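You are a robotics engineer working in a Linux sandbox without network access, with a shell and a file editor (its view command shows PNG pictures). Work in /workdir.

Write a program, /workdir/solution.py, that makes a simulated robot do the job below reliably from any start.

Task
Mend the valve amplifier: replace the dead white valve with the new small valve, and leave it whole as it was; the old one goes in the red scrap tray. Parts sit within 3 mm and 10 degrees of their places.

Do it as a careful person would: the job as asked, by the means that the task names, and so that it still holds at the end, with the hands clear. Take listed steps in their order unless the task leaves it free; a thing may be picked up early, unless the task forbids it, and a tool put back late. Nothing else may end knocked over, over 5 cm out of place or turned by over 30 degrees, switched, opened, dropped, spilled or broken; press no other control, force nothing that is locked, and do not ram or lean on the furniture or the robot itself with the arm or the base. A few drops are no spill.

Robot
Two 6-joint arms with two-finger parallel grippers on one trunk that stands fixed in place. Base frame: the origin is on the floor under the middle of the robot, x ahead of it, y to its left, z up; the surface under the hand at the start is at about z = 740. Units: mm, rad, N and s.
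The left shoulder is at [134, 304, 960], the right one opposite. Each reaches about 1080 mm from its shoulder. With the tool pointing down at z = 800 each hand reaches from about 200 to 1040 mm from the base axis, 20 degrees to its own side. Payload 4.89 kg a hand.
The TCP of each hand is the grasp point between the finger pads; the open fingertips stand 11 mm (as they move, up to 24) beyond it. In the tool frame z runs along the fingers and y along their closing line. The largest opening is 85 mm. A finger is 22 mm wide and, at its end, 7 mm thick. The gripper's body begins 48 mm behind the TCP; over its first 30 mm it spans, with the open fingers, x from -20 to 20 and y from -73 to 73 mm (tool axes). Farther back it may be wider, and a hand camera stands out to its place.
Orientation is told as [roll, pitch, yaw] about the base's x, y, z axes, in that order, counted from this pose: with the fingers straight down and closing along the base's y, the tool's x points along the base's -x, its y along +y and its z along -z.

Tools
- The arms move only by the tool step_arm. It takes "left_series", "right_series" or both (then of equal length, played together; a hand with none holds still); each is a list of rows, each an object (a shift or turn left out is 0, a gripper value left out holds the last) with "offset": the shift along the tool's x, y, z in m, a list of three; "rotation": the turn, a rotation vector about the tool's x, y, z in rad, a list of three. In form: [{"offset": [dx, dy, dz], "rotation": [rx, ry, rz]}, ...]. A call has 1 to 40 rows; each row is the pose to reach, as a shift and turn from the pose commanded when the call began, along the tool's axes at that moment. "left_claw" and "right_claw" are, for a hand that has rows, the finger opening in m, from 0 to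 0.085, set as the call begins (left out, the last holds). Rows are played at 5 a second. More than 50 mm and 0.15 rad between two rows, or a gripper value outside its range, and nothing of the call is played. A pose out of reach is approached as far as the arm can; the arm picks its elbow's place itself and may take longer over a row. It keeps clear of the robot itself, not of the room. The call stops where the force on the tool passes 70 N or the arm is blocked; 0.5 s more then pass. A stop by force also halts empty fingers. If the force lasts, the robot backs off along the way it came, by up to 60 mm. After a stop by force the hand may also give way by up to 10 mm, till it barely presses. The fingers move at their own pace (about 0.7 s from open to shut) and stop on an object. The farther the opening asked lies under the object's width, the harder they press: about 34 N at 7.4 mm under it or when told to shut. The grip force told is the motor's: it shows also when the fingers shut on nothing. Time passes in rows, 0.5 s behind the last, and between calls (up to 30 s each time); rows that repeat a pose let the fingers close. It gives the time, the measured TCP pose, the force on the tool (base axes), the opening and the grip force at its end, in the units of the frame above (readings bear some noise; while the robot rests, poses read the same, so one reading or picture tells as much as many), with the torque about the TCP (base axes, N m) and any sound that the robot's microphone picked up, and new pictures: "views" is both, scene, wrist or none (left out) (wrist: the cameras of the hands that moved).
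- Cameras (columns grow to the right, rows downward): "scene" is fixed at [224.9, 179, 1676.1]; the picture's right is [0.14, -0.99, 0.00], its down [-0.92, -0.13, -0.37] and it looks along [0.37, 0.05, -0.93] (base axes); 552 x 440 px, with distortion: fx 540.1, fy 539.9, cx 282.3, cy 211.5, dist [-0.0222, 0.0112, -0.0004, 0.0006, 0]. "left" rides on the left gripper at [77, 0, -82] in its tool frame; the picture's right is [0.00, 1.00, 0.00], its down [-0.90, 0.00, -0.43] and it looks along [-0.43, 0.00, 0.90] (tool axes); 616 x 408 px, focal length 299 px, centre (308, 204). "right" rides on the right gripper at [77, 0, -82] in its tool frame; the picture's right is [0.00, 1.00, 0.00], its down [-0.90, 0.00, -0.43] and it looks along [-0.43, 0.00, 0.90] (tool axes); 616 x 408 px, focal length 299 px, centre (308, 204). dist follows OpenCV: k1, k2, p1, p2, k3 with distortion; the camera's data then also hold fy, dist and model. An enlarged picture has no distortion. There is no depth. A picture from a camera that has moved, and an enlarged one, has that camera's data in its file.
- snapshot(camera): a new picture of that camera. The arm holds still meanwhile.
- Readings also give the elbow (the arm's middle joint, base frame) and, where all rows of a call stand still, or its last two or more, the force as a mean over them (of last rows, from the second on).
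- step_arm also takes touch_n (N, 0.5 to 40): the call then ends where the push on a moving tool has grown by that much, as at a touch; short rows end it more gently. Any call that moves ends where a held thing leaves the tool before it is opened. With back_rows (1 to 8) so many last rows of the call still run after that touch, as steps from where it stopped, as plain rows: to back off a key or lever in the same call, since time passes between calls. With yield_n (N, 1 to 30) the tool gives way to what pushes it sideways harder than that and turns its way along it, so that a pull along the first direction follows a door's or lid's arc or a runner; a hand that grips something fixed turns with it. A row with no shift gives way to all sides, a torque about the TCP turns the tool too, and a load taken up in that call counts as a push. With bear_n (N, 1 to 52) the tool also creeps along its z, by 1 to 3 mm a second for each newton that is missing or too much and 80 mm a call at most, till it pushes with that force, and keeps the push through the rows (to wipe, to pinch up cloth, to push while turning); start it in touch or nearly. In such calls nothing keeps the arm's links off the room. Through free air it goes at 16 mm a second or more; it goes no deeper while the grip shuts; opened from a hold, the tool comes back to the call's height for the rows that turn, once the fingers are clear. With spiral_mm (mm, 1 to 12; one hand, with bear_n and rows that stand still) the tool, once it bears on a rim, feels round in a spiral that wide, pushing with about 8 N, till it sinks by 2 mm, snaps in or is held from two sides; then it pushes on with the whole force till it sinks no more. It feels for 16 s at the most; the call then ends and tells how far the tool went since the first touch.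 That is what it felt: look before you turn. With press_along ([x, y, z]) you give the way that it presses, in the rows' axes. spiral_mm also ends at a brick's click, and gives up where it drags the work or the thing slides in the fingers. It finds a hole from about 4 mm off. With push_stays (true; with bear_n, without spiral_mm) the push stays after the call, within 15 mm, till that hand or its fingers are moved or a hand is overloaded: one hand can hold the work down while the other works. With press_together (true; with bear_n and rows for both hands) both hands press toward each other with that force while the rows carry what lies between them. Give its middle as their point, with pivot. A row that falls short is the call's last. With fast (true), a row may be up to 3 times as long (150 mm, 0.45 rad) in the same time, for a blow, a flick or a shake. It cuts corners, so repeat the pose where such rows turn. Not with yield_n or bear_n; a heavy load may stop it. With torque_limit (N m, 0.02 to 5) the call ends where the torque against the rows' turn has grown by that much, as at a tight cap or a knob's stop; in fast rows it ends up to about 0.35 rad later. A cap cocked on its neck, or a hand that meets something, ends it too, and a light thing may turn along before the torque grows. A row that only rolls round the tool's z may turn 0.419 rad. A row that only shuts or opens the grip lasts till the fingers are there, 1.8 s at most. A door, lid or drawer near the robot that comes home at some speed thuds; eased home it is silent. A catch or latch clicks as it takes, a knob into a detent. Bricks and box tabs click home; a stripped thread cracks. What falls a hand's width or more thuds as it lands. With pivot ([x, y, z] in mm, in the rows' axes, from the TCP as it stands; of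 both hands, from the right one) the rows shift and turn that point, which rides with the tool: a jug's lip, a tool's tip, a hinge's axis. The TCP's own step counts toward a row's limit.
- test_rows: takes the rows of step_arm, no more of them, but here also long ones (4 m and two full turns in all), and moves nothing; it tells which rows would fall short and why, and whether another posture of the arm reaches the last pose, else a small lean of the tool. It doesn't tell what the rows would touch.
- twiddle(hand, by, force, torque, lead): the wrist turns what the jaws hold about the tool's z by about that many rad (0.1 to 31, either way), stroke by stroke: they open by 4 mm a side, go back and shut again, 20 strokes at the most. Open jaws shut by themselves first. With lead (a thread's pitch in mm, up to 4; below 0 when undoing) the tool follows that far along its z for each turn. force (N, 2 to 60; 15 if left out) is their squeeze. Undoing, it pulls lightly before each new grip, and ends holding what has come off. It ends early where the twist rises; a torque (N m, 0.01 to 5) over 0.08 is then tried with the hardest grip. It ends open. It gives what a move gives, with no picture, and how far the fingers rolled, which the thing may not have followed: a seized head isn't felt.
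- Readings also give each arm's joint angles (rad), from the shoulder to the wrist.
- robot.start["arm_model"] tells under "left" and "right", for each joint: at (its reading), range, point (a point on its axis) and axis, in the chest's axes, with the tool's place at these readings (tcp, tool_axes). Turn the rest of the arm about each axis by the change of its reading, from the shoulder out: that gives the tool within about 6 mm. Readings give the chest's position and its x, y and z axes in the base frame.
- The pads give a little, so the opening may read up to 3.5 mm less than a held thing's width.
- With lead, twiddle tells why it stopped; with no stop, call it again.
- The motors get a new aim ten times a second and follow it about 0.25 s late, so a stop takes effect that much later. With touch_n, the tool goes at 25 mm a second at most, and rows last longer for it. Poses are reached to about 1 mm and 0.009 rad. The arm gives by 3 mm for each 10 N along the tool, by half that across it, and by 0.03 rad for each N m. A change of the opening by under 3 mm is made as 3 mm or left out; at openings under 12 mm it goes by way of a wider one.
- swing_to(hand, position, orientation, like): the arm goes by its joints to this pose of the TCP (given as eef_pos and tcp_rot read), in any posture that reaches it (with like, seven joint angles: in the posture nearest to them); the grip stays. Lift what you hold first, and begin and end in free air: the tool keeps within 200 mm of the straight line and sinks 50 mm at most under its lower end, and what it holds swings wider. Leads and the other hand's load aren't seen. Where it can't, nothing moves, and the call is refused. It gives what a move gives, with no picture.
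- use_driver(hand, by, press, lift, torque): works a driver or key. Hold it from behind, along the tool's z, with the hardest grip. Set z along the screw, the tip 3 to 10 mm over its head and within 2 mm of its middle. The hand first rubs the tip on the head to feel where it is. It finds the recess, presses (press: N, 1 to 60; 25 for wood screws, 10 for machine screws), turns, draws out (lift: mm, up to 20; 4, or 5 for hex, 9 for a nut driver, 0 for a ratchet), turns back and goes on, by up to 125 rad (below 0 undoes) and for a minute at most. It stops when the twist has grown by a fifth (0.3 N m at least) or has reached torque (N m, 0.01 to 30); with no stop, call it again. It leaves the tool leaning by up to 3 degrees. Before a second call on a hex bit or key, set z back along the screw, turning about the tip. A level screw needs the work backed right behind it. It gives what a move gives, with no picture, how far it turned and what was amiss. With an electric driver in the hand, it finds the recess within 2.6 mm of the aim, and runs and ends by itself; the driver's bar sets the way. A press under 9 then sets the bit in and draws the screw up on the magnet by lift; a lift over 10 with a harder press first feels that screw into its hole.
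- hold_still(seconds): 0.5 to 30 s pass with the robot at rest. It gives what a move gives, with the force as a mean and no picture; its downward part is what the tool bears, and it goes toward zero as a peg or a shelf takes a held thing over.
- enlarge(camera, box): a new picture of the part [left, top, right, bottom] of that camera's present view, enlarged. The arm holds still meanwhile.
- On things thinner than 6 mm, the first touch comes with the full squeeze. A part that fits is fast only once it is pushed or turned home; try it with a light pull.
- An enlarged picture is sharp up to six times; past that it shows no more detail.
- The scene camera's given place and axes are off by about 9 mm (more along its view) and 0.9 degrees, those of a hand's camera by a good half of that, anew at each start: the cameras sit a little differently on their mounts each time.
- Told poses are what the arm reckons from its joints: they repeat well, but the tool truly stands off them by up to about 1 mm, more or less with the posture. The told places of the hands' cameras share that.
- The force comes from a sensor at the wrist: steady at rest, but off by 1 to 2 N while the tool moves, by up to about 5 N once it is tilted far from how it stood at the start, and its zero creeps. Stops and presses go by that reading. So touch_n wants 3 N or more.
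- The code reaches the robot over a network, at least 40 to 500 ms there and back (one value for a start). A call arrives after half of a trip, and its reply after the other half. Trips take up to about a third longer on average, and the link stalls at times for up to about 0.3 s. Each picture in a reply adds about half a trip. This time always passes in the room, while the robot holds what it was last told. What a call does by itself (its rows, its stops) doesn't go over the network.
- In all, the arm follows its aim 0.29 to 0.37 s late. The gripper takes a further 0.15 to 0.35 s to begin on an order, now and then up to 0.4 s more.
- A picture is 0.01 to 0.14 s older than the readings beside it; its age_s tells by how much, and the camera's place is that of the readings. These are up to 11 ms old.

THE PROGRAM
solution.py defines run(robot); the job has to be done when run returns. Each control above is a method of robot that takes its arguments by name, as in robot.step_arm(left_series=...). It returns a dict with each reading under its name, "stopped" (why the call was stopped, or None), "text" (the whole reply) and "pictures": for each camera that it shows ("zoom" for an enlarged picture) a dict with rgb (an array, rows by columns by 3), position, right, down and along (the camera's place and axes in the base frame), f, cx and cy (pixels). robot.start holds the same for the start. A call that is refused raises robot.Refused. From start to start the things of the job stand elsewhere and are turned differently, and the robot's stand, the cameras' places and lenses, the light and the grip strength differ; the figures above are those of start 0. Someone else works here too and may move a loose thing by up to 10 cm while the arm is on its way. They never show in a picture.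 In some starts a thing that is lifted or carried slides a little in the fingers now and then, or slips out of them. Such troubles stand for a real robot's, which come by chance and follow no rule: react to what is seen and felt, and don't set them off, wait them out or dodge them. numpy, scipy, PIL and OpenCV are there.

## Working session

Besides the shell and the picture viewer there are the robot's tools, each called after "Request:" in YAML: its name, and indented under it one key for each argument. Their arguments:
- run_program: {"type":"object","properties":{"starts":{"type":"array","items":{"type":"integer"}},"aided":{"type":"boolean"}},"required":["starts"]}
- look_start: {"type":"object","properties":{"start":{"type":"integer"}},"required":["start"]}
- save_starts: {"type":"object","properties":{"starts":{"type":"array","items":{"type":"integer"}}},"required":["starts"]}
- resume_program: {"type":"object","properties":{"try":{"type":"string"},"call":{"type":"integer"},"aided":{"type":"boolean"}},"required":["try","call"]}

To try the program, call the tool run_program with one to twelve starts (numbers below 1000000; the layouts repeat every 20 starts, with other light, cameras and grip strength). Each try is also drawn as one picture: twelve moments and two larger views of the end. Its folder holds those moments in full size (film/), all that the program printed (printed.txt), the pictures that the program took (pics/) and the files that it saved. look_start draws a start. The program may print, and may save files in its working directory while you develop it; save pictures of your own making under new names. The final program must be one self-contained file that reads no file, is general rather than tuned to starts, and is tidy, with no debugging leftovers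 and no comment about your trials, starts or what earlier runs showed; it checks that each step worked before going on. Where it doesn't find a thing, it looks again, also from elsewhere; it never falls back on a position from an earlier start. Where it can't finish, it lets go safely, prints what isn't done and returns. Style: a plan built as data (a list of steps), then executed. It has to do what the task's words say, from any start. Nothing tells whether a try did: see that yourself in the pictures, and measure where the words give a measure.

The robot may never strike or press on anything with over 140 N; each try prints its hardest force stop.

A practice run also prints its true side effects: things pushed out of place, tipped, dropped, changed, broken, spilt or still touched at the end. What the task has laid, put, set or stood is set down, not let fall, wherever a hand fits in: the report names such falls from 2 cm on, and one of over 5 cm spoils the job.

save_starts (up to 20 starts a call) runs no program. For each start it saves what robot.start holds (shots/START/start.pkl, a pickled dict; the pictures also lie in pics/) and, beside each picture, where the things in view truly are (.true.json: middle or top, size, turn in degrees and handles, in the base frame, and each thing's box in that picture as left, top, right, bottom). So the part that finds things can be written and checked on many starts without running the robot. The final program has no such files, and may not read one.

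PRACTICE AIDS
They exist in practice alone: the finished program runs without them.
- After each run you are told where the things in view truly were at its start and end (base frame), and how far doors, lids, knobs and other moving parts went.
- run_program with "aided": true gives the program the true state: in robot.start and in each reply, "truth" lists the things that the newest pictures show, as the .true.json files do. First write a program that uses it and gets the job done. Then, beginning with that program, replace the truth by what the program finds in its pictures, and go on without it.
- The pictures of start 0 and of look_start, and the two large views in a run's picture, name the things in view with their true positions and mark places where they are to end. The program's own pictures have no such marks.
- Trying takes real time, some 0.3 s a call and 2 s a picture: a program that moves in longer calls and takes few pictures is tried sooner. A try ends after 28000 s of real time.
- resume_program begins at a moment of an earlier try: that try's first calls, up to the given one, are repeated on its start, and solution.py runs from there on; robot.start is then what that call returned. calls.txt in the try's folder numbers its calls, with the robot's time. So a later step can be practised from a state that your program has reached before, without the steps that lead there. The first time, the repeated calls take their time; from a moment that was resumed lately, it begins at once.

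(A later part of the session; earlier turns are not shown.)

```bash
cd /workdir && wc -l dev/p*.py && cat dev/build.sh && cat dev/p1_motion.py
```

```text
  505 dev/p1_motion.py
  391 dev/p2_vision.py
  670 dev/p3_job.py
 1566 total
#!/bin/bash
cd /workdir; cat dev/p1_motion.py dev/p2_vision.py dev/p3_job.py > /tmp/final.py
if [ "$1" = final ]; then cp /tmp/final.py solution.py; else cat /tmp/final.py dev/hook.py $1 > solution.py; fi
python -m py_compile solution.py && rm -rf __pycache__ && wc -l /tmp/final.py
"""Replace the dead valve of a valve amplifier with the left hand.

The can comes off and is stood on the bench, the dead valve is laid in the tray, the new one is
stood in its wooden block, taken again from above with its stripe toward the hand camera and
pushed home, and the can goes back on. Lengths are in mm, poses are 4 x 4 matrices in the base
frame. A part's own frame has its origin at its foot and z along its axis.
"""
import contextlib
import copy
import itertools
import math
from collections import namedtuple
from dataclasses import dataclass

import cv2
import numpy as np
from scipy.spatial.transform import Rotation

TABLE = 740.0
DECK = TABLE + 55.0
SOCKET_TOP = DECK + 15.0
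BLOCK_TOP = TABLE + 22.0
TRAY_FLOOR = TABLE + 4.0
TRAY_RIM = TABLE + 32.0
SPIGOT = 14.0
PAD_TIP = 22.0
FULLY_OPEN = 85.0
LEANS = np.radians([40, 33, 47, 55, 26, 19])

# A drum is a round piece of a part whose outline shows as a step in one of a picture's maps.
# Ledges are more edges that show from above: radius, height, and 1 if lighter outside, else -1.
Drum = namedtuple("Drum", "radius lip low high is_top channel step ledges", defaults=[()])
# Radius is where the fingers hold, girth what it lies on; stations are places for a side grip.
# Seat is the height of its foot over the deck when it is home.
Kind = namedtuple("Kind", "length radius girth seat stations drum")
COLLAR_AND_MICAS = ((16.5, 38.0, 1), (13.75, 37.0, -1), (12.1, 44.3, -1), (12.1, 66.6, -1))
VALVE = Kind(86.0, 14.5, 16.0, 1.0, (54.0, 61.0, 68.0), Drum(16.0, 0.0, 14.5, 36.5, False, 0, 0.3, COLLAR_AND_MICAS))
CAN = Kind(92.0, 20.0, 20.5, 0.0, (55.0, 70.0, 40.0), Drum(19.85, 0.6, 0.0, 91.7, True, 1, 0.35))
HOLE = Drum(11.4, 0.0, 22.0, 22.0, True, 0, 0.6)

# The amplifier about its small socket, x away from the front: centre, half sizes, rounding.
CHASSIS = [((38, 55, DECK - 28), (85, 170, 28), 0)]
FITTINGS = [
    ((-54, 30, DECK - 28), (8, 125, 11), 0),
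    ((0, 0, DECK + 7), (15, 15, 6), 2),
    ((80, 45, DECK + 30), (38, 36, 30), 0),
    ((82, 165, DECK + 36), (41, 43, 36), 0),
    ((87, -85, DECK + 20), (0, 0, 22), 18),
    ((0, 117, DECK + 45), (0, 0, 43), 19),
    ((0, 177, DECK + 45), (0, 0, 43), 19),
]
PEDALS = [((230, -560, TABLE + 45), (90, 270, 45), 0)]
TRAY_WALLS = [((0, 0, 2), (65, 45, 2), 0)] + [box for side in (-1, 1) for box in (
    ((side * 63.5, 0, 16), (1.5, 45, 16), 0), ((0, side * 43.5, 16), (65, 1.5, 16), 0))]
TRUNK = [((-20, 0, 420), (170, 520, 420), 0), ((60, 420, 900), (0, 0, 70), 80)]

X, Y, Z = np.eye(3)


class Trouble(Exception):
    """A step did not work out; it may be tried again."""


class NoRoom(Trouble):
    """None of the poses that would do is in reach and clear."""


# ---------------------------------------------------------------------------------- geometry

def unit(v):
    return v / np.linalg.norm(v, axis=-1, keepdims=True)


def rigid(position=(0, 0, 0), turn=(0, 0, 0)):
    pose = np.eye(4)
    pose[:3, :3] = cv2.Rodrigues(np.array(turn, float))[0]
    pose[:3, 3] = position
    return pose


def spin(angle):
    return rigid(turn=Z * angle)


def frame(position, z, x):
    z = unit(np.asarray(z, float))
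    x = unit(x - z * (z @ x))
    pose = rigid(position)
    pose[:3, :3] = np.column_stack([x, np.cross(z, x), z])
    return pose


def moved(pose, shift):
    return rigid(shift) @ pose


def turned(pose, pivot, turn):
    return rigid(pivot, turn) @ moved(pose, -pivot)


def place(pose, points):
    return np.asarray(points, float) @ pose[:3, :3].T + pose[:3, 3]


def apart(one, other):
    """How far two poses lie apart as seen from above."""
    return float(np.linalg.norm((one - other)[:2, 3]))


def inverse(pose):
    return np.linalg.inv(pose)


def turn_of(pose):
    return Rotation.from_matrix(pose[:3, :3]).as_rotvec()


def heading(angle):
    return np.array([math.cos(angle), math.sin(angle), 0.0])


def bearing(v):
    return math.atan2(v[1], v[0])


def wrap(angle):
    return (angle + math.pi) % math.tau - math.pi


def degrees(*angles):
    return [math.radians(a) for a in angles]


def circle(count):
    return np.arange(count) * math.tau / count


def lying(kind, x, y, yaw, floor=TABLE):
    """A part on its side with its middle over (x, y), its top toward yaw and its x axis up."""
    return frame(np.array([x, y, floor + kind.girth]) - heading(yaw) * kind.length / 2, heading(yaw), Z)


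def attitude(yaw, pitch=0.0, roll=0.0):
    """The tool's turn, counted from fingers down and camera toward the robot."""
    return spin(yaw) @ rigid(turn=Y * pitch) @ rigid(turn=X * roll) @ rigid(turn=Y * math.pi)


def middle(kind, pose):
    return place(pose, Z * kind.length / 2)


def between(start, end, stride, swing, long_way=False):
    """Poses on a straight line from start to end, with the twist about the tool's z kept apart."""
    z0, z1 = start[:3, 2], end[:3, 2]
    axis = np.cross(z0, z1)
    tilt = axis / max(np.linalg.norm(axis), 1e-9) * math.atan2(np.linalg.norm(axis), z0 @ z1)
    rest = inverse(rigid(turn=tilt) @ start) @ end
    twist = bearing(rest[:3, 0])
    if long_way:
        twist -= math.copysign(math.tau, twist)
    shift = end[:3, 3] - start[:3, 3]
    count = math.ceil(max(np.linalg.norm(shift) / stride, math.hypot(np.linalg.norm(tilt), twist) / swing, 1))
    poses = []
    for part in np.arange(1, count + 1) / count:
        pose = rigid(turn=tilt * part) @ start @ spin(twist * part)
        pose[:3, 3] = start[:3, 3] + shift * part
        poses.append(pose)
    return poses


# ------------------------------------------------------------------------------------- the arm

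class Linkage:
    """One arm's kinematics, from the model that the robot tells."""

    JOINTS = [0, 1, 3, 4, 5, 6]

    def __init__(self, start, side):
        model, chest = start["arm_model"][side], np.array(start["chest position"])
        self.home = np.array(model["at"])[self.JOINTS]
        self.low, self.high = (np.array(model["range"])[self.JOINTS] + [0.08, -0.08]).T
        self.low[2], self.low[4], self.high[4] = 0.4, 0.45, 2.5
        self.points = np.array(model["point"])[self.JOINTS] + chest
        self.axes = unit(np.array(model["axis"])[self.JOINTS])
        self.tool = frame(model["tcp"] + chest, model["tool_axes"][2], np.array(model["tool_axes"][0]))
        self.wariness = 0.0

    def forward(self, angles):
        turn, shift, points, axes = np.eye(3), np.zeros(3), [], []
        for point, axis, angle in zip(self.points, self.axes, angles - self.home):
            points.append(turn @ point + shift)
            axes.append(turn @ axis)
            turn = turn @ cv2.Rodrigues(axis * angle)[0]
            shift = points[-1] - turn @ point
        chain = rigid(shift)
        chain[:3, :3] = turn
        return chain @ self.tool, np.array(points), np.array(axes)

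    def solve(self, pose, near=None):
        """Joint angles for a pose: next to the angles given, else in the arm's usual posture."""
        angles = (self.home if near is None else near).copy()
        if near is None:
            angles[5] += bearing((inverse(self.tool) @ pose)[:3, 0]) * (self.axes[5] @ self.tool[:3, 2])
        for _ in range(25):
            reached, points, axes = self.forward(angles)
            error = np.r_[(pose - reached)[:3, 3] / 300, cv2.Rodrigues(pose[:3, :3] @ reached[:3, :3].T)[0].ravel()]
            if np.linalg.norm(error) < 2e-3:
                if near is None:
                    angles[5] = wrap(angles[5])
                return angles if np.all((self.low < angles) & (angles < self.high)) else None
            slope = np.vstack([np.cross(axes, reached[:3, 3] - points).T / 300, axes.T])
            step = np.linalg.solve(slope.T @ slope + 1e-4 * np.eye(6), slope.T @ error)
            angles += step * min(1.0, 0.5 / np.abs(step).max())
        return None

    def balls(self, angles):
        """Forearm and wrist as spheres (x, y, z, radius), with room to spare."""
        tool, (_, _, elbow, wrist, knuckle, hand), axes = self.forward(angles)
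        heel = hand + tool[:3, 2] * ((knuckle - hand) @ tool[:3, 2])
        forearm = [np.r_[elbow + (wrist - elbow) * t, 72 - 20 * t] for t in np.linspace(0, 1, 7)]
        housings = [np.r_[p, 54] for p in (wrist + 20 * unit(wrist - knuckle), (wrist + knuckle) / 2,
                                           knuckle - 10 * axes[4], (knuckle + heel) / 2, heel - 15 * tool[:3, 2], hand)]
        return np.array(forearm + housings + [np.r_[wrist + 50 * unit(wrist - elbow), 64]]) + [0, 0, 0, self.wariness]


def hand_balls(opening):
    """Fingers, gripper and camera as spheres in the tool frame; the first 16 are the pads."""
    half, drawn = opening / 2, 11 * max(0.0, (opening - 35) / 50) ** 2
    pads = [(x, s * (half + y), z - drawn, r) for s in (-1, 1) for x, y, z, r in (
        (-7, 4, 18, 4), (7, 4, 18, 4), (-5, 5, 8, 6), (5, 5, 8, 6),
        (-5, 6, -2, 7), (5, 6, -2, 7), (-5, 6, -12, 7), (5, 6, -12, 7))]
    links = [(0, s * y, z, r) for s in (-1, 1) for y, z, r in (
        (half + 18, -32 - drawn, 15), (half + 5, -38 - drawn, 19), (half / 2 + 36, -56 - drawn, 17),
        (55, -80 - drawn, 19), (18, -72, 26))]
    body = [(0, 0, -115, 46), (0, 0, -150, 46), (0, 0, -190, 48), (-43, 0, -95, 26), (-43, 0, -118, 26),
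            (82, 0, -102, 30), (55, 0, -120, 18)]
    return np.array(pads + links + body, float)


def finger_boxes(pose, opening):
    """What the fingers cover in a picture: the two pads, then the links."""
    balls = hand_balls(opening)
    pads = [(pose @ rigid((0, side * (opening / 2 + 4), balls[0, 2] - 16)), np.array([11, 4, 20]), 0)
            for side in (-1, 1)]
    return pads + ball_boxes(pose, balls[16:26])


def ball_boxes(pose, balls):
    return [(pose @ rigid(ball[:3]), np.zeros(3), ball[3]) for ball in balls]


def part_balls(kind, pose):
    along = np.linspace(10, kind.length - 10, 5)
    return np.column_stack([place(pose, np.outer(along, Z)), np.full(5, kind.girth)])


class Arm:
    """Plays poses on one arm and keeps its latest readings."""

    def __init__(self, robot, side):
        self.robot, self.side, self.reading = robot, side, robot.start
        self.linkage = Linkage(robot.start, side)
        self.aim = self.pose
        self.heard = ""
        self.watch = None

    @property
    def pose(self):
        pose = rigid(self.reading[self.side + "_eef_pos"])
        pose[:3, :3] = Rotation.from_euler("xyz", self.reading[self.side + "_tcp_rot"]).as_matrix() * [-1, 1, -1]
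        return pose

    @property
    def angles(self):
        return np.array(self.reading[self.side + "_joint angles"])[Linkage.JOINTS]

    @property
    def opening(self):
        return self.reading[self.side + "_opening"]

    def play(self, poses, claw=None, **options):
        """Go through the poses. Returns why the robot stopped early, or None."""
        for first in range(0, len(poses), 40):
            chunk, back = poses[first:first + 40], inverse(self.aim)
            rows = [{"offset": ((back @ p)[:3, 3] / 1000).tolist(), "rotation": turn_of(back @ p).tolist()}
                    for p in chunk]
            order = {self.side + "_series": rows}
            if claw is not None:
                order[self.side + "_claw"] = claw / 1000
            self.reading = self.robot.step_arm(**order, **options)
            self.heard += " " + str(self.reading.get("heard", ""))
            gap = inverse(chunk[-1]) @ self.pose
            if self.reading["stopped"] or "bear_n" in options or np.linalg.norm(gap[:3, 3]) > 4:
                self.aim = self.pose
            else:
                self.aim = chunk[-1] @ rigid(gap[:3, 3] * 0.4, turn_of(gap) * 0.4)
            if "blocked" in (self.reading["stopped"] or ""):
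                self.linkage.wariness = min(self.linkage.wariness + 8, 16)
            if self.watch:
                self.watch()
            if self.reading["stopped"]:
                return self.reading["stopped"]
        return None

    def line(self, goal, stride=25.0, swing=0.1, rest=0, **options):
        return self.play(between(self.aim, goal, stride, swing) + [goal] * rest, **options)

    def fingers(self, opening):
        self.play([self.aim] * 3, claw=opening)


# ------------------------------------------------------------------------------------ the room

class Room:
    """What is known to stand about, as named groups of rounded boxes."""

    def __init__(self):
        self.groups = {}
        self.put("table", np.eye(4), [((1000, 0, TABLE - 50), (2000, 2000, 50), 0)])
        self.put("trunk", np.eye(4), TRUNK)

    def put(self, name, pose, boxes):
        self.groups[name] = [(pose @ rigid(centre), np.array(half, float), rounding)
                             for centre, half, rounding in boxes]

    def put_part(self, name, kind, pose):
        self.put(name, pose, [((0, 0, kind.length / 2), (0, 0, kind.length / 2 - 12), kind.girth)])

    def forget(self, name):
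        self.groups.pop(name, None)

    def boxes(self, ignore=()):
        return [box for name, group in self.groups.items() if name not in ignore for box in group]

    def clearance(self, balls, ignore=()):
        poses, halves, roundings = (np.array(column) for column in zip(*self.boxes(ignore)))
        local = np.einsum("nbi,bij->nbj", balls[:, None, :3] - poses[:, :3, 3], poses[:, :3, :3])
        beyond = np.abs(local) - halves
        distance = np.linalg.norm(np.maximum(beyond, 0), axis=2) + np.minimum(beyond.max(axis=2), 0)
        return float((distance - roundings - balls[:, 3:]).min())


Option = namedtuple("Option", "cost poses note", defaults=[None])


class Pilot:
    """Chooses poses and ways for the working arm that keep clear of the room."""

    def __init__(self, arm, room):
        self.arm, self.room = arm, room
        self.load = np.zeros((0, 4))
        self.crossings = []

    def clearance(self, pose, angles, opening, ignore=(), loaded=False):
        hand = np.vstack([hand_balls(opening), self.load]) if loaded else hand_balls(opening)
        hand[:, :3] = place(pose, hand[:, :3])
        links = self.arm.linkage.balls(angles)
        folded = np.linalg.norm(hand[:, None, :3] - links[:8, :3], axis=2) - hand[:, 3:] - links[:8, 3]
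        low = self.room.clearance(hand[:16], ignore)
        rest = self.room.clearance(np.vstack([hand[16:], links]), ignore)
        spare = self.room.clearance(np.vstack([hand, links]), (*ignore, "table"))
        return min(low, rest, folded.min()), spare

    def choose(self, options, opening, ignore=(), sequel=None, wanted=15.0):
        """The best option whose poses are all in reach and clear, or None. Sequel adds to its cost."""
        best, least = None, math.inf
        for option in sorted(options, key=lambda o: o.cost):
            if option.cost >= least:
                break
            angles, room_left = None, wanted
            for pose in option.poses:
                angles = self.arm.linkage.solve(pose, angles)
                hard, spare = (-1, 0) if angles is None else self.clearance(pose, angles, opening, ignore)
                if hard < 0:
                    break
                room_left = min(room_left, spare)
            else:
                cost = option.cost + 2 * (1 - room_left / wanted) + 0.1 * np.abs(angles - self.arm.angles).max()
                if sequel and cost < least:
                    cost += sequel(option.note)
                if cost < least:
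                    best, least = option, cost
        return best and best._replace(cost=least)

    def ways(self, start, goal):
        """Lists of corners to go by, the short and low ones first."""
        def over(pose, height, where=None):
            return moved(pose, np.r_[(pose[:2, 3] if where is None else where), height] - pose[:3, 3])

        def effort(corners):
            points = np.array([c[:3, 3] for c in [start] + corners])
            return np.linalg.norm(np.diff(points, axis=0), axis=1).sum() + 3 * bool(len(self.load)) * points[:, 2].max()

        ways = [[goal]]
        for rise in (0, 25, 55, 90, 140, 200):
            height = max(start[2, 3], goal[2, 3]) + rise
            ways.append([over(start, height), over(goal, height), goal])
            for spot in self.crossings:
                ways.append([over(start, height), over(start, height, spot), over(goal, height, spot),
                             over(goal, height), goal])
                ways += [[over(start, height), over(end, height, spot), over(goal, height), goal]
                         for end in (start, goal)]
        return sorted(ways, key=effort)

    def route(self, goal, opening, ignore=(), margin=6.0):
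        start, first, last = self.arm.aim, self.arm.angles, self.arm.linkage.solve(goal)
        if last is None:
            return None
        ends = [(pose[:3, 3], self.clearance(pose, angles, opening, ignore, True)[0] - 1)
                for pose, angles in ((start, first), (goal, last))]
        stride, swing = (30.0, 0.12) if len(self.load) else (42.0, 0.14)

        def needed(pose):
            """The margin, but less near an end that is itself tight."""
            near = [(gap, np.linalg.norm(pose[:3, 3] - at)) for at, gap in ends]
            return min(margin, *(min(gap + 0.1 * way, max(gap, 0.1 * way - 12, 0)) for gap, way in near))

        def trace(poses, angles):
            for pose in poses:
                angles = self.arm.linkage.solve(pose, angles)
                if angles is None or self.clearance(pose, angles, opening, ignore, True)[0] < needed(pose):
                    return None
            return angles

        for corners in self.ways(start, goal):
            poses, angles = [start], first
            for corner in corners:
                if np.allclose(corner, poses[-1], atol=1e-3):
                    continue
                turning = not np.allclose(corner[:3, :3], poses[-1][:3, :3], atol=0.02)
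                for long_way in (False, True)[:1 + turning]:
                    leg = between(poses[-1], corner, stride, swing, long_way)
                    reached = trace(leg, angles)
                    if reached is not None:
                        poses, angles = poses + leg + [corner], reached
                        break
                else:
                    break
            else:
                return poses[1:] or [goal]
        return None

    def reach(self, options, claw=None, ignore=(), opening=None, sequel=None):
        """Go to the first pose of the best option that there is a way to, and return that option."""
        options = list(options)
        for _ in range(5):
            best = self.choose(options, opening or claw or self.arm.opening, ignore, sequel)
            if best is None:
                break
            poses = self.route(best.poses[0], max(self.arm.opening, claw or 0))
            if poses is not None:
                self.follow(poses, claw)
                return best
            options = [option for option in options if option.poses is not best.poses]
        raise NoRoom("the arm has no room there")

    def follow(self, poses, claw=None):
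        stopped = self.arm.play(poses + poses[-1:], claw)
        if stopped or np.linalg.norm((self.arm.pose - poses[-1])[:3, 3]) > 5:
            raise Trouble("the arm did not get there: %s" % (stopped or "it fell short"))


# --------------------------------------------------------------------------------------- grips

def grip_on(station, depth, lean, flipped=False):
    """The tool in a part's frame, coming from its +x side and leaning over its top by lean.

    The tool's axis meets the part's at station, depth beyond the TCP. The camera is on the
    side of the part's foot unless flipped.
    """
    z = -X * math.cos(lean) - Z * math.sin(lean)
    x = X * math.sin(lean) - Z * math.cos(lean)
    return frame(Z * station - z * depth, z, -x if flipped else x)


def side_grips(kind, leans, rolls=(0.0,), skews=(0.0,)):
    """Grips on a lying part that keep the fingertips just off the ground, each with its cost.

    A grip is rolled about the part's axis and skewed about the upright; the part follows a skew.
    """
    for lean, roll, skew, station, flipped in itertools.product(leans, rolls, skews, kind.stations, (False, True)):
        corner = 11 * abs(math.sin(lean)) * math.cos(roll) + (kind.radius + 12) * abs(math.sin(roll))
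        depth = PAD_TIP - (kind.girth - 3 - corner) / (math.cos(lean) * math.cos(roll))
        if depth < 19:
            cost = abs(lean - leans[0]) + 3 * abs(roll) + 4 * abs(skew) + abs(station - kind.stations[0]) / 20
            grip = spin(roll) @ grip_on(station, max(depth, 4.0), lean, flipped)
            yield cost + 0.2 * flipped, turned(grip, Z * station, X * skew)


def top_grips(kind):
    """Grips from above with the camera about on the side of the part's x axis; they lean only at need."""
    for turn, lean in itertools.product(degrees(*range(-45, 46, 15)), degrees(*range(-16, 17, 4))):
        yield abs(turn) + 6 * abs(lean), spin(turn) @ grip_on(kind.length - 24, 0.0, math.pi / 2 + lean)


def squared(grip):
    """The grip as it is once the pads have centred the part and lined it up between them."""
    part = inverse(grip)
    axis = unit(part[:3, 2] * [1, 0, 1])
    station = -part[:3, 3] @ part[:3, 2]
    return inverse(frame(place(part, Z * station) * [1, 0, 1] - axis * station, axis, part[:3, 0]))


def backed(pose, distance):
    return pose @ rigid(-Z * distance)
```

```bash
cd /workdir && cat dev/p3_job.py | head -420
```

```text
# ------------------------------------------------------------------------------------- the job

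# Where, counted from the socket, the can is best stood and a part is best laid to be taken anew.
CAN_SPOT, SPARE_SPOT = (-150, 45), (-150, 180)


@dataclass(eq=False)
class Part:
    name: str
    kind: Kind
    where: str  # "socket", "loose" (in it, not home), "standing", "lying", "tray", "hand" or "lost"
    pose: np.ndarray = None

    @property
    def gape(self):
        return 2 * self.kind.girth + 16


# A way that a thing may be found: as this template, on these things, within reach of centre.
Haunt = namedtuple("Haunt", "where template shown centre reach", defaults=[(), None, None])


class Bench:
    """What is known of the bench, and the looks that keep it up to date."""

    def __init__(self, robot):
        self.arm, self.room = Arm(robot, "left"), Room()
        self.pilot = Pilot(self.arm, self.room)
        self.eyes = Eyes(self.pilot)
        self.can = Part("can", CAN, "socket")
        self.old = Part("dead valve", VALVE, "socket")
        self.new = Part("new valve", VALVE, "lost")
        self.socket = self.block = self.tray = self.held = self.grip = None
        self.overviews = []

    # ---- bookkeeping

    def near(self, x, y, z=TABLE):
        """A point counted from the socket: x away from the amplifier's front, y to the left."""
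        return place(self.socket, (-x, -y, z - DECK))

    def seat(self, part):
        return moved(self.socket, Z * part.kind.seat)

    def perch(self):
        """Where a valve's foot is when it stands in the block."""
        return rigid((*self.block[:2, 3], BLOCK_TOP - SPIGOT))

    def held_pose(self):
        return self.arm.pose @ inverse(self.grip)

    def note(self, part, where, pose=None):
        part.where, part.pose = where, part.pose if pose is None else pose
        self.room.forget(part.name)
        if where not in ("hand", "lost"):
            self.room.put_part(part.name, part.kind, part.pose)
        if self.held is part and where != "hand":
            self.held, self.pilot.load = None, np.zeros((0, 4))

    def note_grip(self, part, grip):
        self.note(part, "hand")
        self.held, self.grip, self.pilot.load = part, grip, part_balls(part.kind, inverse(grip))

    def note_socket(self, pose):
        self.socket = frame((*pose[:2, 3], DECK), Z, pose[:3, 0])
        body = moved(self.socket, -Z * DECK) @ spin(math.pi)
        for name, boxes in (("chassis", CHASSIS), ("fittings", FITTINGS), ("pedals", PEDALS)):
            self.room.put(name, body, boxes)
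        self.pilot.crossings = [self.near(-170, y)[:2] for y in (0, 170)]
        for part in (self.can, self.old):
            if part.where == "socket":
                self.note(part, "socket", self.seat(part))

    def note_block(self, pose):
        self.block = pose
        self.room.put("block", pose, [((0, 0, 11), (30, 30, 11), 0)])

    def note_tray(self, pose):
        self.tray = pose
        self.room.put("tray", pose, TRAY_WALLS)

    def lose(self, part, trouble):
        """Give a part up as lost. Till it is found it may stand anywhere about its last place."""
        self.note(part, "lost", self.held_pose() if self.held is part else None)
        x, y, z = middle(part.kind, part.pose)
        self.room.put("unseen", rigid((x, y, TABLE)), [((0, 0, 0), (25, 25, min(z + 45, DECK + 95) - TABLE), 0)])
        return Trouble("the %s %s" % (part.name, trouble))

    # ---- looking

    def masked(self, view, shown=()):
        return view.without(self.room.boxes(("table", "trunk", "wall", "unseen", *shown)), 3.0)

    def glance(self, template, pose, shown, reach=12.0):
        """Look from where the hand is at a thing that ought to be at about this pose."""
        view = self.eyes.shoot(place(pose, template.centre), template.size + reach + 10)
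        return pinpoint(self.masked(view, shown), template, pose, reach)

    def confirm(self, haunt, pose):
        """Go and look closely at a thing that ought to be at about this pose: its pose, or None."""
        with contextlib.suppress(NoRoom):
            self.eyes.visit(place(pose, haunt.template.centre), 240)
            found = self.glance(haunt.template, pose, haunt.shown, 42.0)
            return found.pose if found.score > haunt.template.least else None

    def locate(self, name, haunts, middles):
        """Look for a thing about these points, then from other sides. Returns its haunt and pose."""
        for yaw, around in itertools.product((0.0, 1.0, -1.0), middles):
            with contextlib.suppress(NoRoom):
                self.eyes.visit(around, 300 if self.held else 400, yaw)
                view, finds = self.eyes.shoot(around), []
                for haunt in haunts:
                    seen = self.masked(view, haunt.shown)
                    for _ in range(2):
                        found = search([seen], haunt.template, *(haunt[3:] if haunt.reach else (around, 220)))
                        finds.append((haunt.template.least - found.score, haunt, found.pose))
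                        seen = seen.without([(found.pose @ rigid(haunt.template.centre), np.zeros(3), 30)])
                for doubt, haunt, pose in sorted(finds, key=lambda find: find[0])[:3]:
                    pose = self.confirm(haunt, pose) if doubt < 0.08 else None
                    if pose is not None:
                        return haunt, pose
        raise Trouble("the %s is not to be seen" % name)

    def refind(self, name, haunt, last, usual):
        self.room.forget(name)
        pose = None if last is None else self.confirm(haunt, last)
        return pose if pose is not None else self.locate(name, [haunt], [usual if last is None else last[:3, 3]])[1]

    def find_block(self, template=BLOCK):
        self.note_block(self.refind("block", Haunt("", template), self.block, self.near(20, 300)))

    def find_tray(self):
        self.note_tray(self.refind("tray", Haunt("", TRAY, [self.old.name]), self.tray, self.near(20, -190)))

    def haunts(self, part):
        deck = (["chassis"], self.near(38, 55), (85, 170))
        if part is self.can:
            shown = (["chassis", "fittings", self.old.name, self.new.name], *deck[1:])
            return [Haunt("standing", standing_can(TABLE)), Haunt("standing", standing_can(DECK), *shown),
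                    Haunt("lying", lying_can(TABLE)), Haunt("lying", lying_can(DECK), *deck)]
        tray = [Haunt("tray", lying_valve(TRAY_FLOOR), ["tray"], self.tray[:3, 3], 50)] if part is self.old else []
        return tray + [Haunt("lying", lying_valve(TABLE)), Haunt("lying", lying_valve(DECK), *deck)]

    def find(self, part):
        """Look for a part: where it was last, then all over the bench."""
        was = part.where
        self.note(part, "lost")
        where, pose = self.find_in_holder(part) or self.find_on_bench(part, was)
        if where == "standing" and part is self.can:
            pose = frame(pose[:3, 3], Z, self.socket[:3, 0])
        if where == "standing" and apart(pose, self.socket) < 8:
            where = "loose"
        self.note(part, where, pose)
        self.room.forget("unseen")

    def find_in_holder(self, part):
        """Look for a valve that was last upright in or over the socket or the block."""
        found, upright = None, part.kind is VALVE and part.pose is not None and part.pose[2, 2] > 0.8
        if upright and apart(part.pose, self.socket) < 30:
            found = self.study(part, self.seat(part), (180, 250, 110), (0.7, 0.7, 5))
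        elif upright and apart(part.pose, self.block) < 30:
            perch, look = self.perch(), lambda: self.study(part, self.perch(), (270, 190, 340), (3, 3, 0.3))
            found = look()
            if not found:
                self.find_block(FILLED_BLOCK)
                found = look() if apart(perch, self.block) > 4 else None
        return found and ("standing", found.pose)

    def find_on_bench(self, part, was):
        last, haunts = part.pose, self.haunts(part)
        for haunt in haunts:
            if haunt.where == was and abs(haunt.template.laid(0)[2, 3] - last[2, 3]) < 10:
                pose = self.confirm(haunt, last)
                if pose is not None:
                    return haunt.where, pose
        middles = [self.near(0, 280), self.near(-120, 40), self.near(60, -130)]
        if last is not None:
            middles.insert(0, np.r_[middle(part.kind, last)[:2], TABLE])
        haunt, pose = self.locate(part.name, haunts, middles)
        return haunt.where, pose

    def portrait(self, part, pose, own=False):
        drum = part.kind.drum
        return self.eyes.shoot(place(pose, Z * (drum.low + drum.high) / 2), (drum.high - drum.low) * 0.6 + 22, own)

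    def sight(self, part, pose, play=(3.0, 3.0, 0.5)):
        """From where the hand is: how well an upright part shows near this pose, its pose, the view."""
        view = self.portrait(part, pose)
        finds = [align(view, part.kind.drum, sliding(moved(pose, Z * rise)), play) for rise in (0, 2 * play[2])]
        return (*max(finds, key=lambda find: find.score - 0.01 * find.pose[2, 3]), view)

    def study(self, valve, foot, sides, play):
        """Look at an upright valve from these bearings till its stripe shows. None if there is no valve.

        The pose found has its x axis through the stripe, or else, with no score, to the side not seen.
        """
        unseen, at = np.zeros(3), None
        self.room.put_part("unseen", VALVE, foot)
        for side in degrees(*sides):
            with contextlib.suppress(NoRoom):
                self.eyes.visit(place(foot, Z * 25), 170, wrap(side - math.pi), -0.25)
                score, pose, view = self.sight(valve, foot, play)
                if score > 0.5:
                    found = stripe(view, pose)
                    if found.score > 0.2:
                        return found
                    unseen, at = unseen + heading(bearing((pose - view.pose)[:3, 3])), pose[:3, 3]
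        return None if at is None else Find(0.0, frame(at, Z, unseen))

    def inspect(self, play=None):
        """Measure how the held part sits in the fingers: within play, or else wherever it has slid."""
        part, tool, pose = self.held, self.arm.pose, self.held_pose()
        view = self.portrait(part, pose, True)
        if play is None:
            pose, play = search_held(view, part.kind.drum, tool, pose), (1.5, 0.4, 2.0, 0.03)
        found = align_held(view, part.kind.drum, tool, pose, play)
        if found.score > 0.4:
            self.note_grip(part, inverse(found.pose) @ tool)
        return view

    def free_spots(self, wish, radius):
        """The best few bare places on the bench before the amplifier, with their costs."""
        spots = []
        for x, y in itertools.product(range(-120, -211, -30), range(-135, 331, 45)):
            spot = self.near(x, y)
            probes = (spot + lattice(*[np.linspace(-radius, radius, 7)] * 2, [0]))[None]
            bare = any(view.means(probes).grain[0] < 0.02 for view in self.overviews)
            if self.room.clearance(np.array([[*spot, radius]]), ("table",)) > 0:
                spots.append((math.hypot(x - wish[0], y - wish[1]) / 100 + 3 * (not bare), spot))
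        return sorted(spots, key=lambda spot: spot[0])[:6]


class Handler(Bench):
    """Picks parts up, carries them and puts them down."""

    def __init__(self, robot):
        super().__init__(robot)
        self.arm.watch = self.check_held

    def check_held(self):
        part = self.held
        if part and self.arm.opening < 2 * part.kind.radius - 5:
            trouble = self.lose(part, "has slipped out of the fingers")
            self.arm.line(moved(self.arm.aim, Z * 50), claw=part.gape)
            raise trouble

    # ---- places, as lists of (cost, pose)

    def stands(self, part):
        """Where a part may be stood up: the can on the bare bench, a valve in the block."""
        spots = self.free_spots(CAN_SPOT, 45) if part is self.can else [(0.0, self.perch()[:3, 3])]
        return [(cost, rigid(spot, Z * yaw)) for cost, spot in spots for yaw in circle(24)]

    def beds(self):
        """Where the dead valve may be laid in the tray, best with its top toward the robot."""
        yaws = [(abs(turn), bearing(self.tray[:3, 0]) + half + turn)
                for half in (0, math.pi) for turn in degrees(0, 12, -12, 24, -24)]
        return [(cost + 0.3 * (1 + math.cos(yaw)), lying(VALVE, *self.tray[:2, 3], yaw, TRAY_FLOOR))
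                for cost, yaw in yaws]

    def rests(self, part):
        """Where a part may be laid on the bare bench."""
        return [(cost + 0.2 * abs(yaw - math.pi), lying(part.kind, *spot[:2], yaw))
                for cost, spot in self.free_spots(SPARE_SPOT, 65) for yaw in circle(12)]

    @staticmethod
    def placings(places, grip, hover, sag=0.0):
        """Options to put a part down with this grip; a lying one is rolled till the hand is on top."""
        for cost, pose in places:
            if pose[2, 2] < 0.5:
                pose, sag = pose @ spin(-bearing(-grip[:3, 2])), 0.0
            goal = pose @ grip
            yield Option(cost, [moved(goal, Z * hover), moved(goal, -Z * sag), backed(goal, 55)], pose)

    @staticmethod
    def takings(pose, grips, lift):
        """Options to take a part that is at this pose."""
        for cost, grip in grips:
            yield Option(cost, [backed(pose @ grip, 55), pose @ grip, moved(pose @ grip, Z * lift)], grip)

    def sequel(self, part, places):
        """A function that tells what it costs to put the part at one of these places with a grip."""
        known = {}

        def cost(grip):
            key = (round(grip[2, 0], 1), round(grip[2, 2], 1), round(grip[2, 3] / 4))
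            if key not in known:
                best = self.pilot.choose(self.placings(places, grip, 40, 7.0), part.gape - 6, (part.name,))
                known[key] = best.cost if best else math.inf
            return known[key]

        return cost

    # ---- picking up

    def approach(self, part, grips, lift, sequel=None, wider=0.0):
        """Take the open fingers to just before the part, for the best of these grips; return that grip."""
        options = self.takings(part.pose, grips, lift)
        inside = (self.old.name, self.new.name) if part is self.can and part.where != "lying" else ()
        return self.pilot.reach(options, part.gape + wider, (part.name, *inside), sequel=sequel).note

    def grasp(self, part, grip, lift):
        """From just before the part: go in, shut the fingers and lift it."""
        goal, upright = part.pose @ grip, part.pose[2, 2] > 0.5
        self.arm.line(backed(goal, 40), rest=1)
        blocked = self.arm.line(goal, 5.0, touch_n=10)
        if not blocked:
            self.arm.fingers(2 * part.kind.radius - 10)
        if blocked or not 2 * part.kind.radius - 4 < self.arm.opening < 2 * part.kind.girth + 4:
            self.arm.fingers(max(part.gape, self.arm.opening))
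            self.arm.line(backed(goal, 55), 10.0)
            raise self.lose(part, "did not come between the fingers")
        self.note_grip(part, squared(inverse(part.pose) @ self.arm.pose))
        self.inspect((2.0, 0.7, 0.4, 0.02) if upright else (0.7, 0.7, 3.0, 0.02))
        loose = moved(self.arm.aim, Z * 16)
        self.arm.play(between(self.arm.aim, loose, 2.5, 0.1) + between(loose, moved(self.arm.aim, Z * lift), 12, 0.1))

    def pick_up(self, part, places):
        """Pick a lying part up so that it can be put at one of these places; lay it better at need."""
        rolls, any_lean = degrees(0, 8, -8, 16, -16), degrees(0, 12, -12, 24, -24, 36, -36, 46, -46)
        choices = [(side_grips(part.kind, LEANS, rolls), self.sequel(part, places), 0),
                   (side_grips(part.kind, any_lean, rolls), None, 0),
                   (side_grips(part.kind, any_lean, rolls[:3], degrees(15, -15, 25, -25)), None, 10),
                   (side_grips(part.kind, any_lean, rolls, degrees(0, 10, -10)), None, -9)]
        for grips, sequel, wider in choices:
            with contextlib.suppress(NoRoom):
                grip = self.approach(part, grips, 40, sequel, wider)
                break
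        else:
            raise NoRoom("the hand has no room at the %s" % part.name)
        template = (lying_valve if part.kind is VALVE else lying_can)(part.pose[2, 3] - part.kind.girth)
        seen = self.glance(template, part.pose, (part.name, "chassis"))
        off = place(inverse(part.pose), middle(part.kind, seen.pose)) - Z * part.kind.length / 2
        if seen.score < 0.6 * template.least or abs(off[1]) > 6 or abs(off[2]) > 14:
            raise self.lose(part, "is not where it was")
        self.grasp(part, grip, 40)
        if not sequel:
            self.lay_better(places)

    def take(self, part, places):
        """Get a part that is lying about or lost into the hand, unless it is found to be well placed."""
        for _ in range(3):
            if part.where in ("lost", "lying"):
                self.find(part)
            if part.where != "lying":
                return
            self.pick_up(part, places)
        if part.where == "lying":
            raise Trouble("the %s lies awkwardly" % part.name)

    def take_by_top(self, part):
        """Get a part into the fingers from above, with the camera on the side of its x axis."""
        if part.where == "hand" and self.grip[2, 2] < -0.9:
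            return
        self.stand_up(part)
        if part.kind is VALVE:
            self.find(part)
        if part.pose[2, 2] < 0.5:
            raise Trouble("the %s does not stand" % part.name)
        lift = 100 if part is self.can and part.where != "standing" else 30
        grip = self.approach(part, top_grips(part.kind), lift)
        score, pose, view = self.sight(part, part.pose)
        if part is self.can and upside_down(view, pose):
            self.turn_over(part)
            raise Trouble("the can stood upside down")
        if score < 0.35:
            raise self.lose(part, "is not where it was")
        if part is self.can:
            self.note(part, part.where, pose)
        self.grasp(part, grip, lift)

    def take_by_side(self, part, places):
        """Take an upright part so that it can be laid at one of these places."""
        grips = [(cost + 0.2 * abs(wrap(yaw)), spin(yaw) @ grip) for yaw in circle(18)
                 for cost, grip in side_grips(part.kind, LEANS)]
        self.grasp(part, self.approach(part, grips, 25, self.sequel(part, places)), 25)

    def turn_over(self, part):
        """Lay down a part that stands on its head, so that it can be picked up the right way round."""
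        self.take_by_side(part, self.rests(part))
        self.note_grip(part, rigid(Z * part.kind.length, X * math.pi) @ self.grip)
        self.lay_better(self.stands(part))

    # ---- putting down

    def carry(self, places, hover, ignore=(), sequel=None):
        """Bring the held part over the best of these places; return that place."""
        options = self.placings(places, self.grip, hover)
        return self.pilot.reach(options, None, ignore, self.held.gape - 6, sequel).note

    def lay_better(self, places):
        """Lay the held part on the bench so that it can be taken anew for one of these places."""
        part, then = self.held, self.sequel(self.held, places)

        def retaking(pose):
            grips = [(cost, grip) for cost, grip in side_grips(part.kind, LEANS) if grip[2, 0] < 0]
            best = self.pilot.choose(self.takings(frame(pose[:3, 3], pose[:3, 2], Z), grips, 40), part.gape, (), then)
            return best.cost if best else 5.0

        self.set_down(self.carry(self.rests(part), 35, (), retaking), "lying")

    def deliver(self, places, hover):
        """Carry the held part; if it is held too awkwardly for these places, lay it down to take it anew."""
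        try:
            return self.carry(places, hover)
        except NoRoom:
            self.lay_better(places)
            raise

    def feel_down(self, goal, beyond):
        """Go down to goal and on, slowly at the end. Returns how far short of goal it touched, or None."""
        slow = moved(goal, Z * 4)
        rows = between(self.arm.aim, slow, 4.0, 0.05) + between(slow, moved(goal, -Z * beyond), 1.3, 0.05)
        return float((self.arm.pose - goal)[2, 3]) if self.arm.play(rows, touch_n=5) else None

    def press(self, force, rows, **options):
        self.arm.play([self.arm.aim] * rows, bear_n=force, press_along=(-self.arm.aim[2, :3]).tolist(), **options)
```

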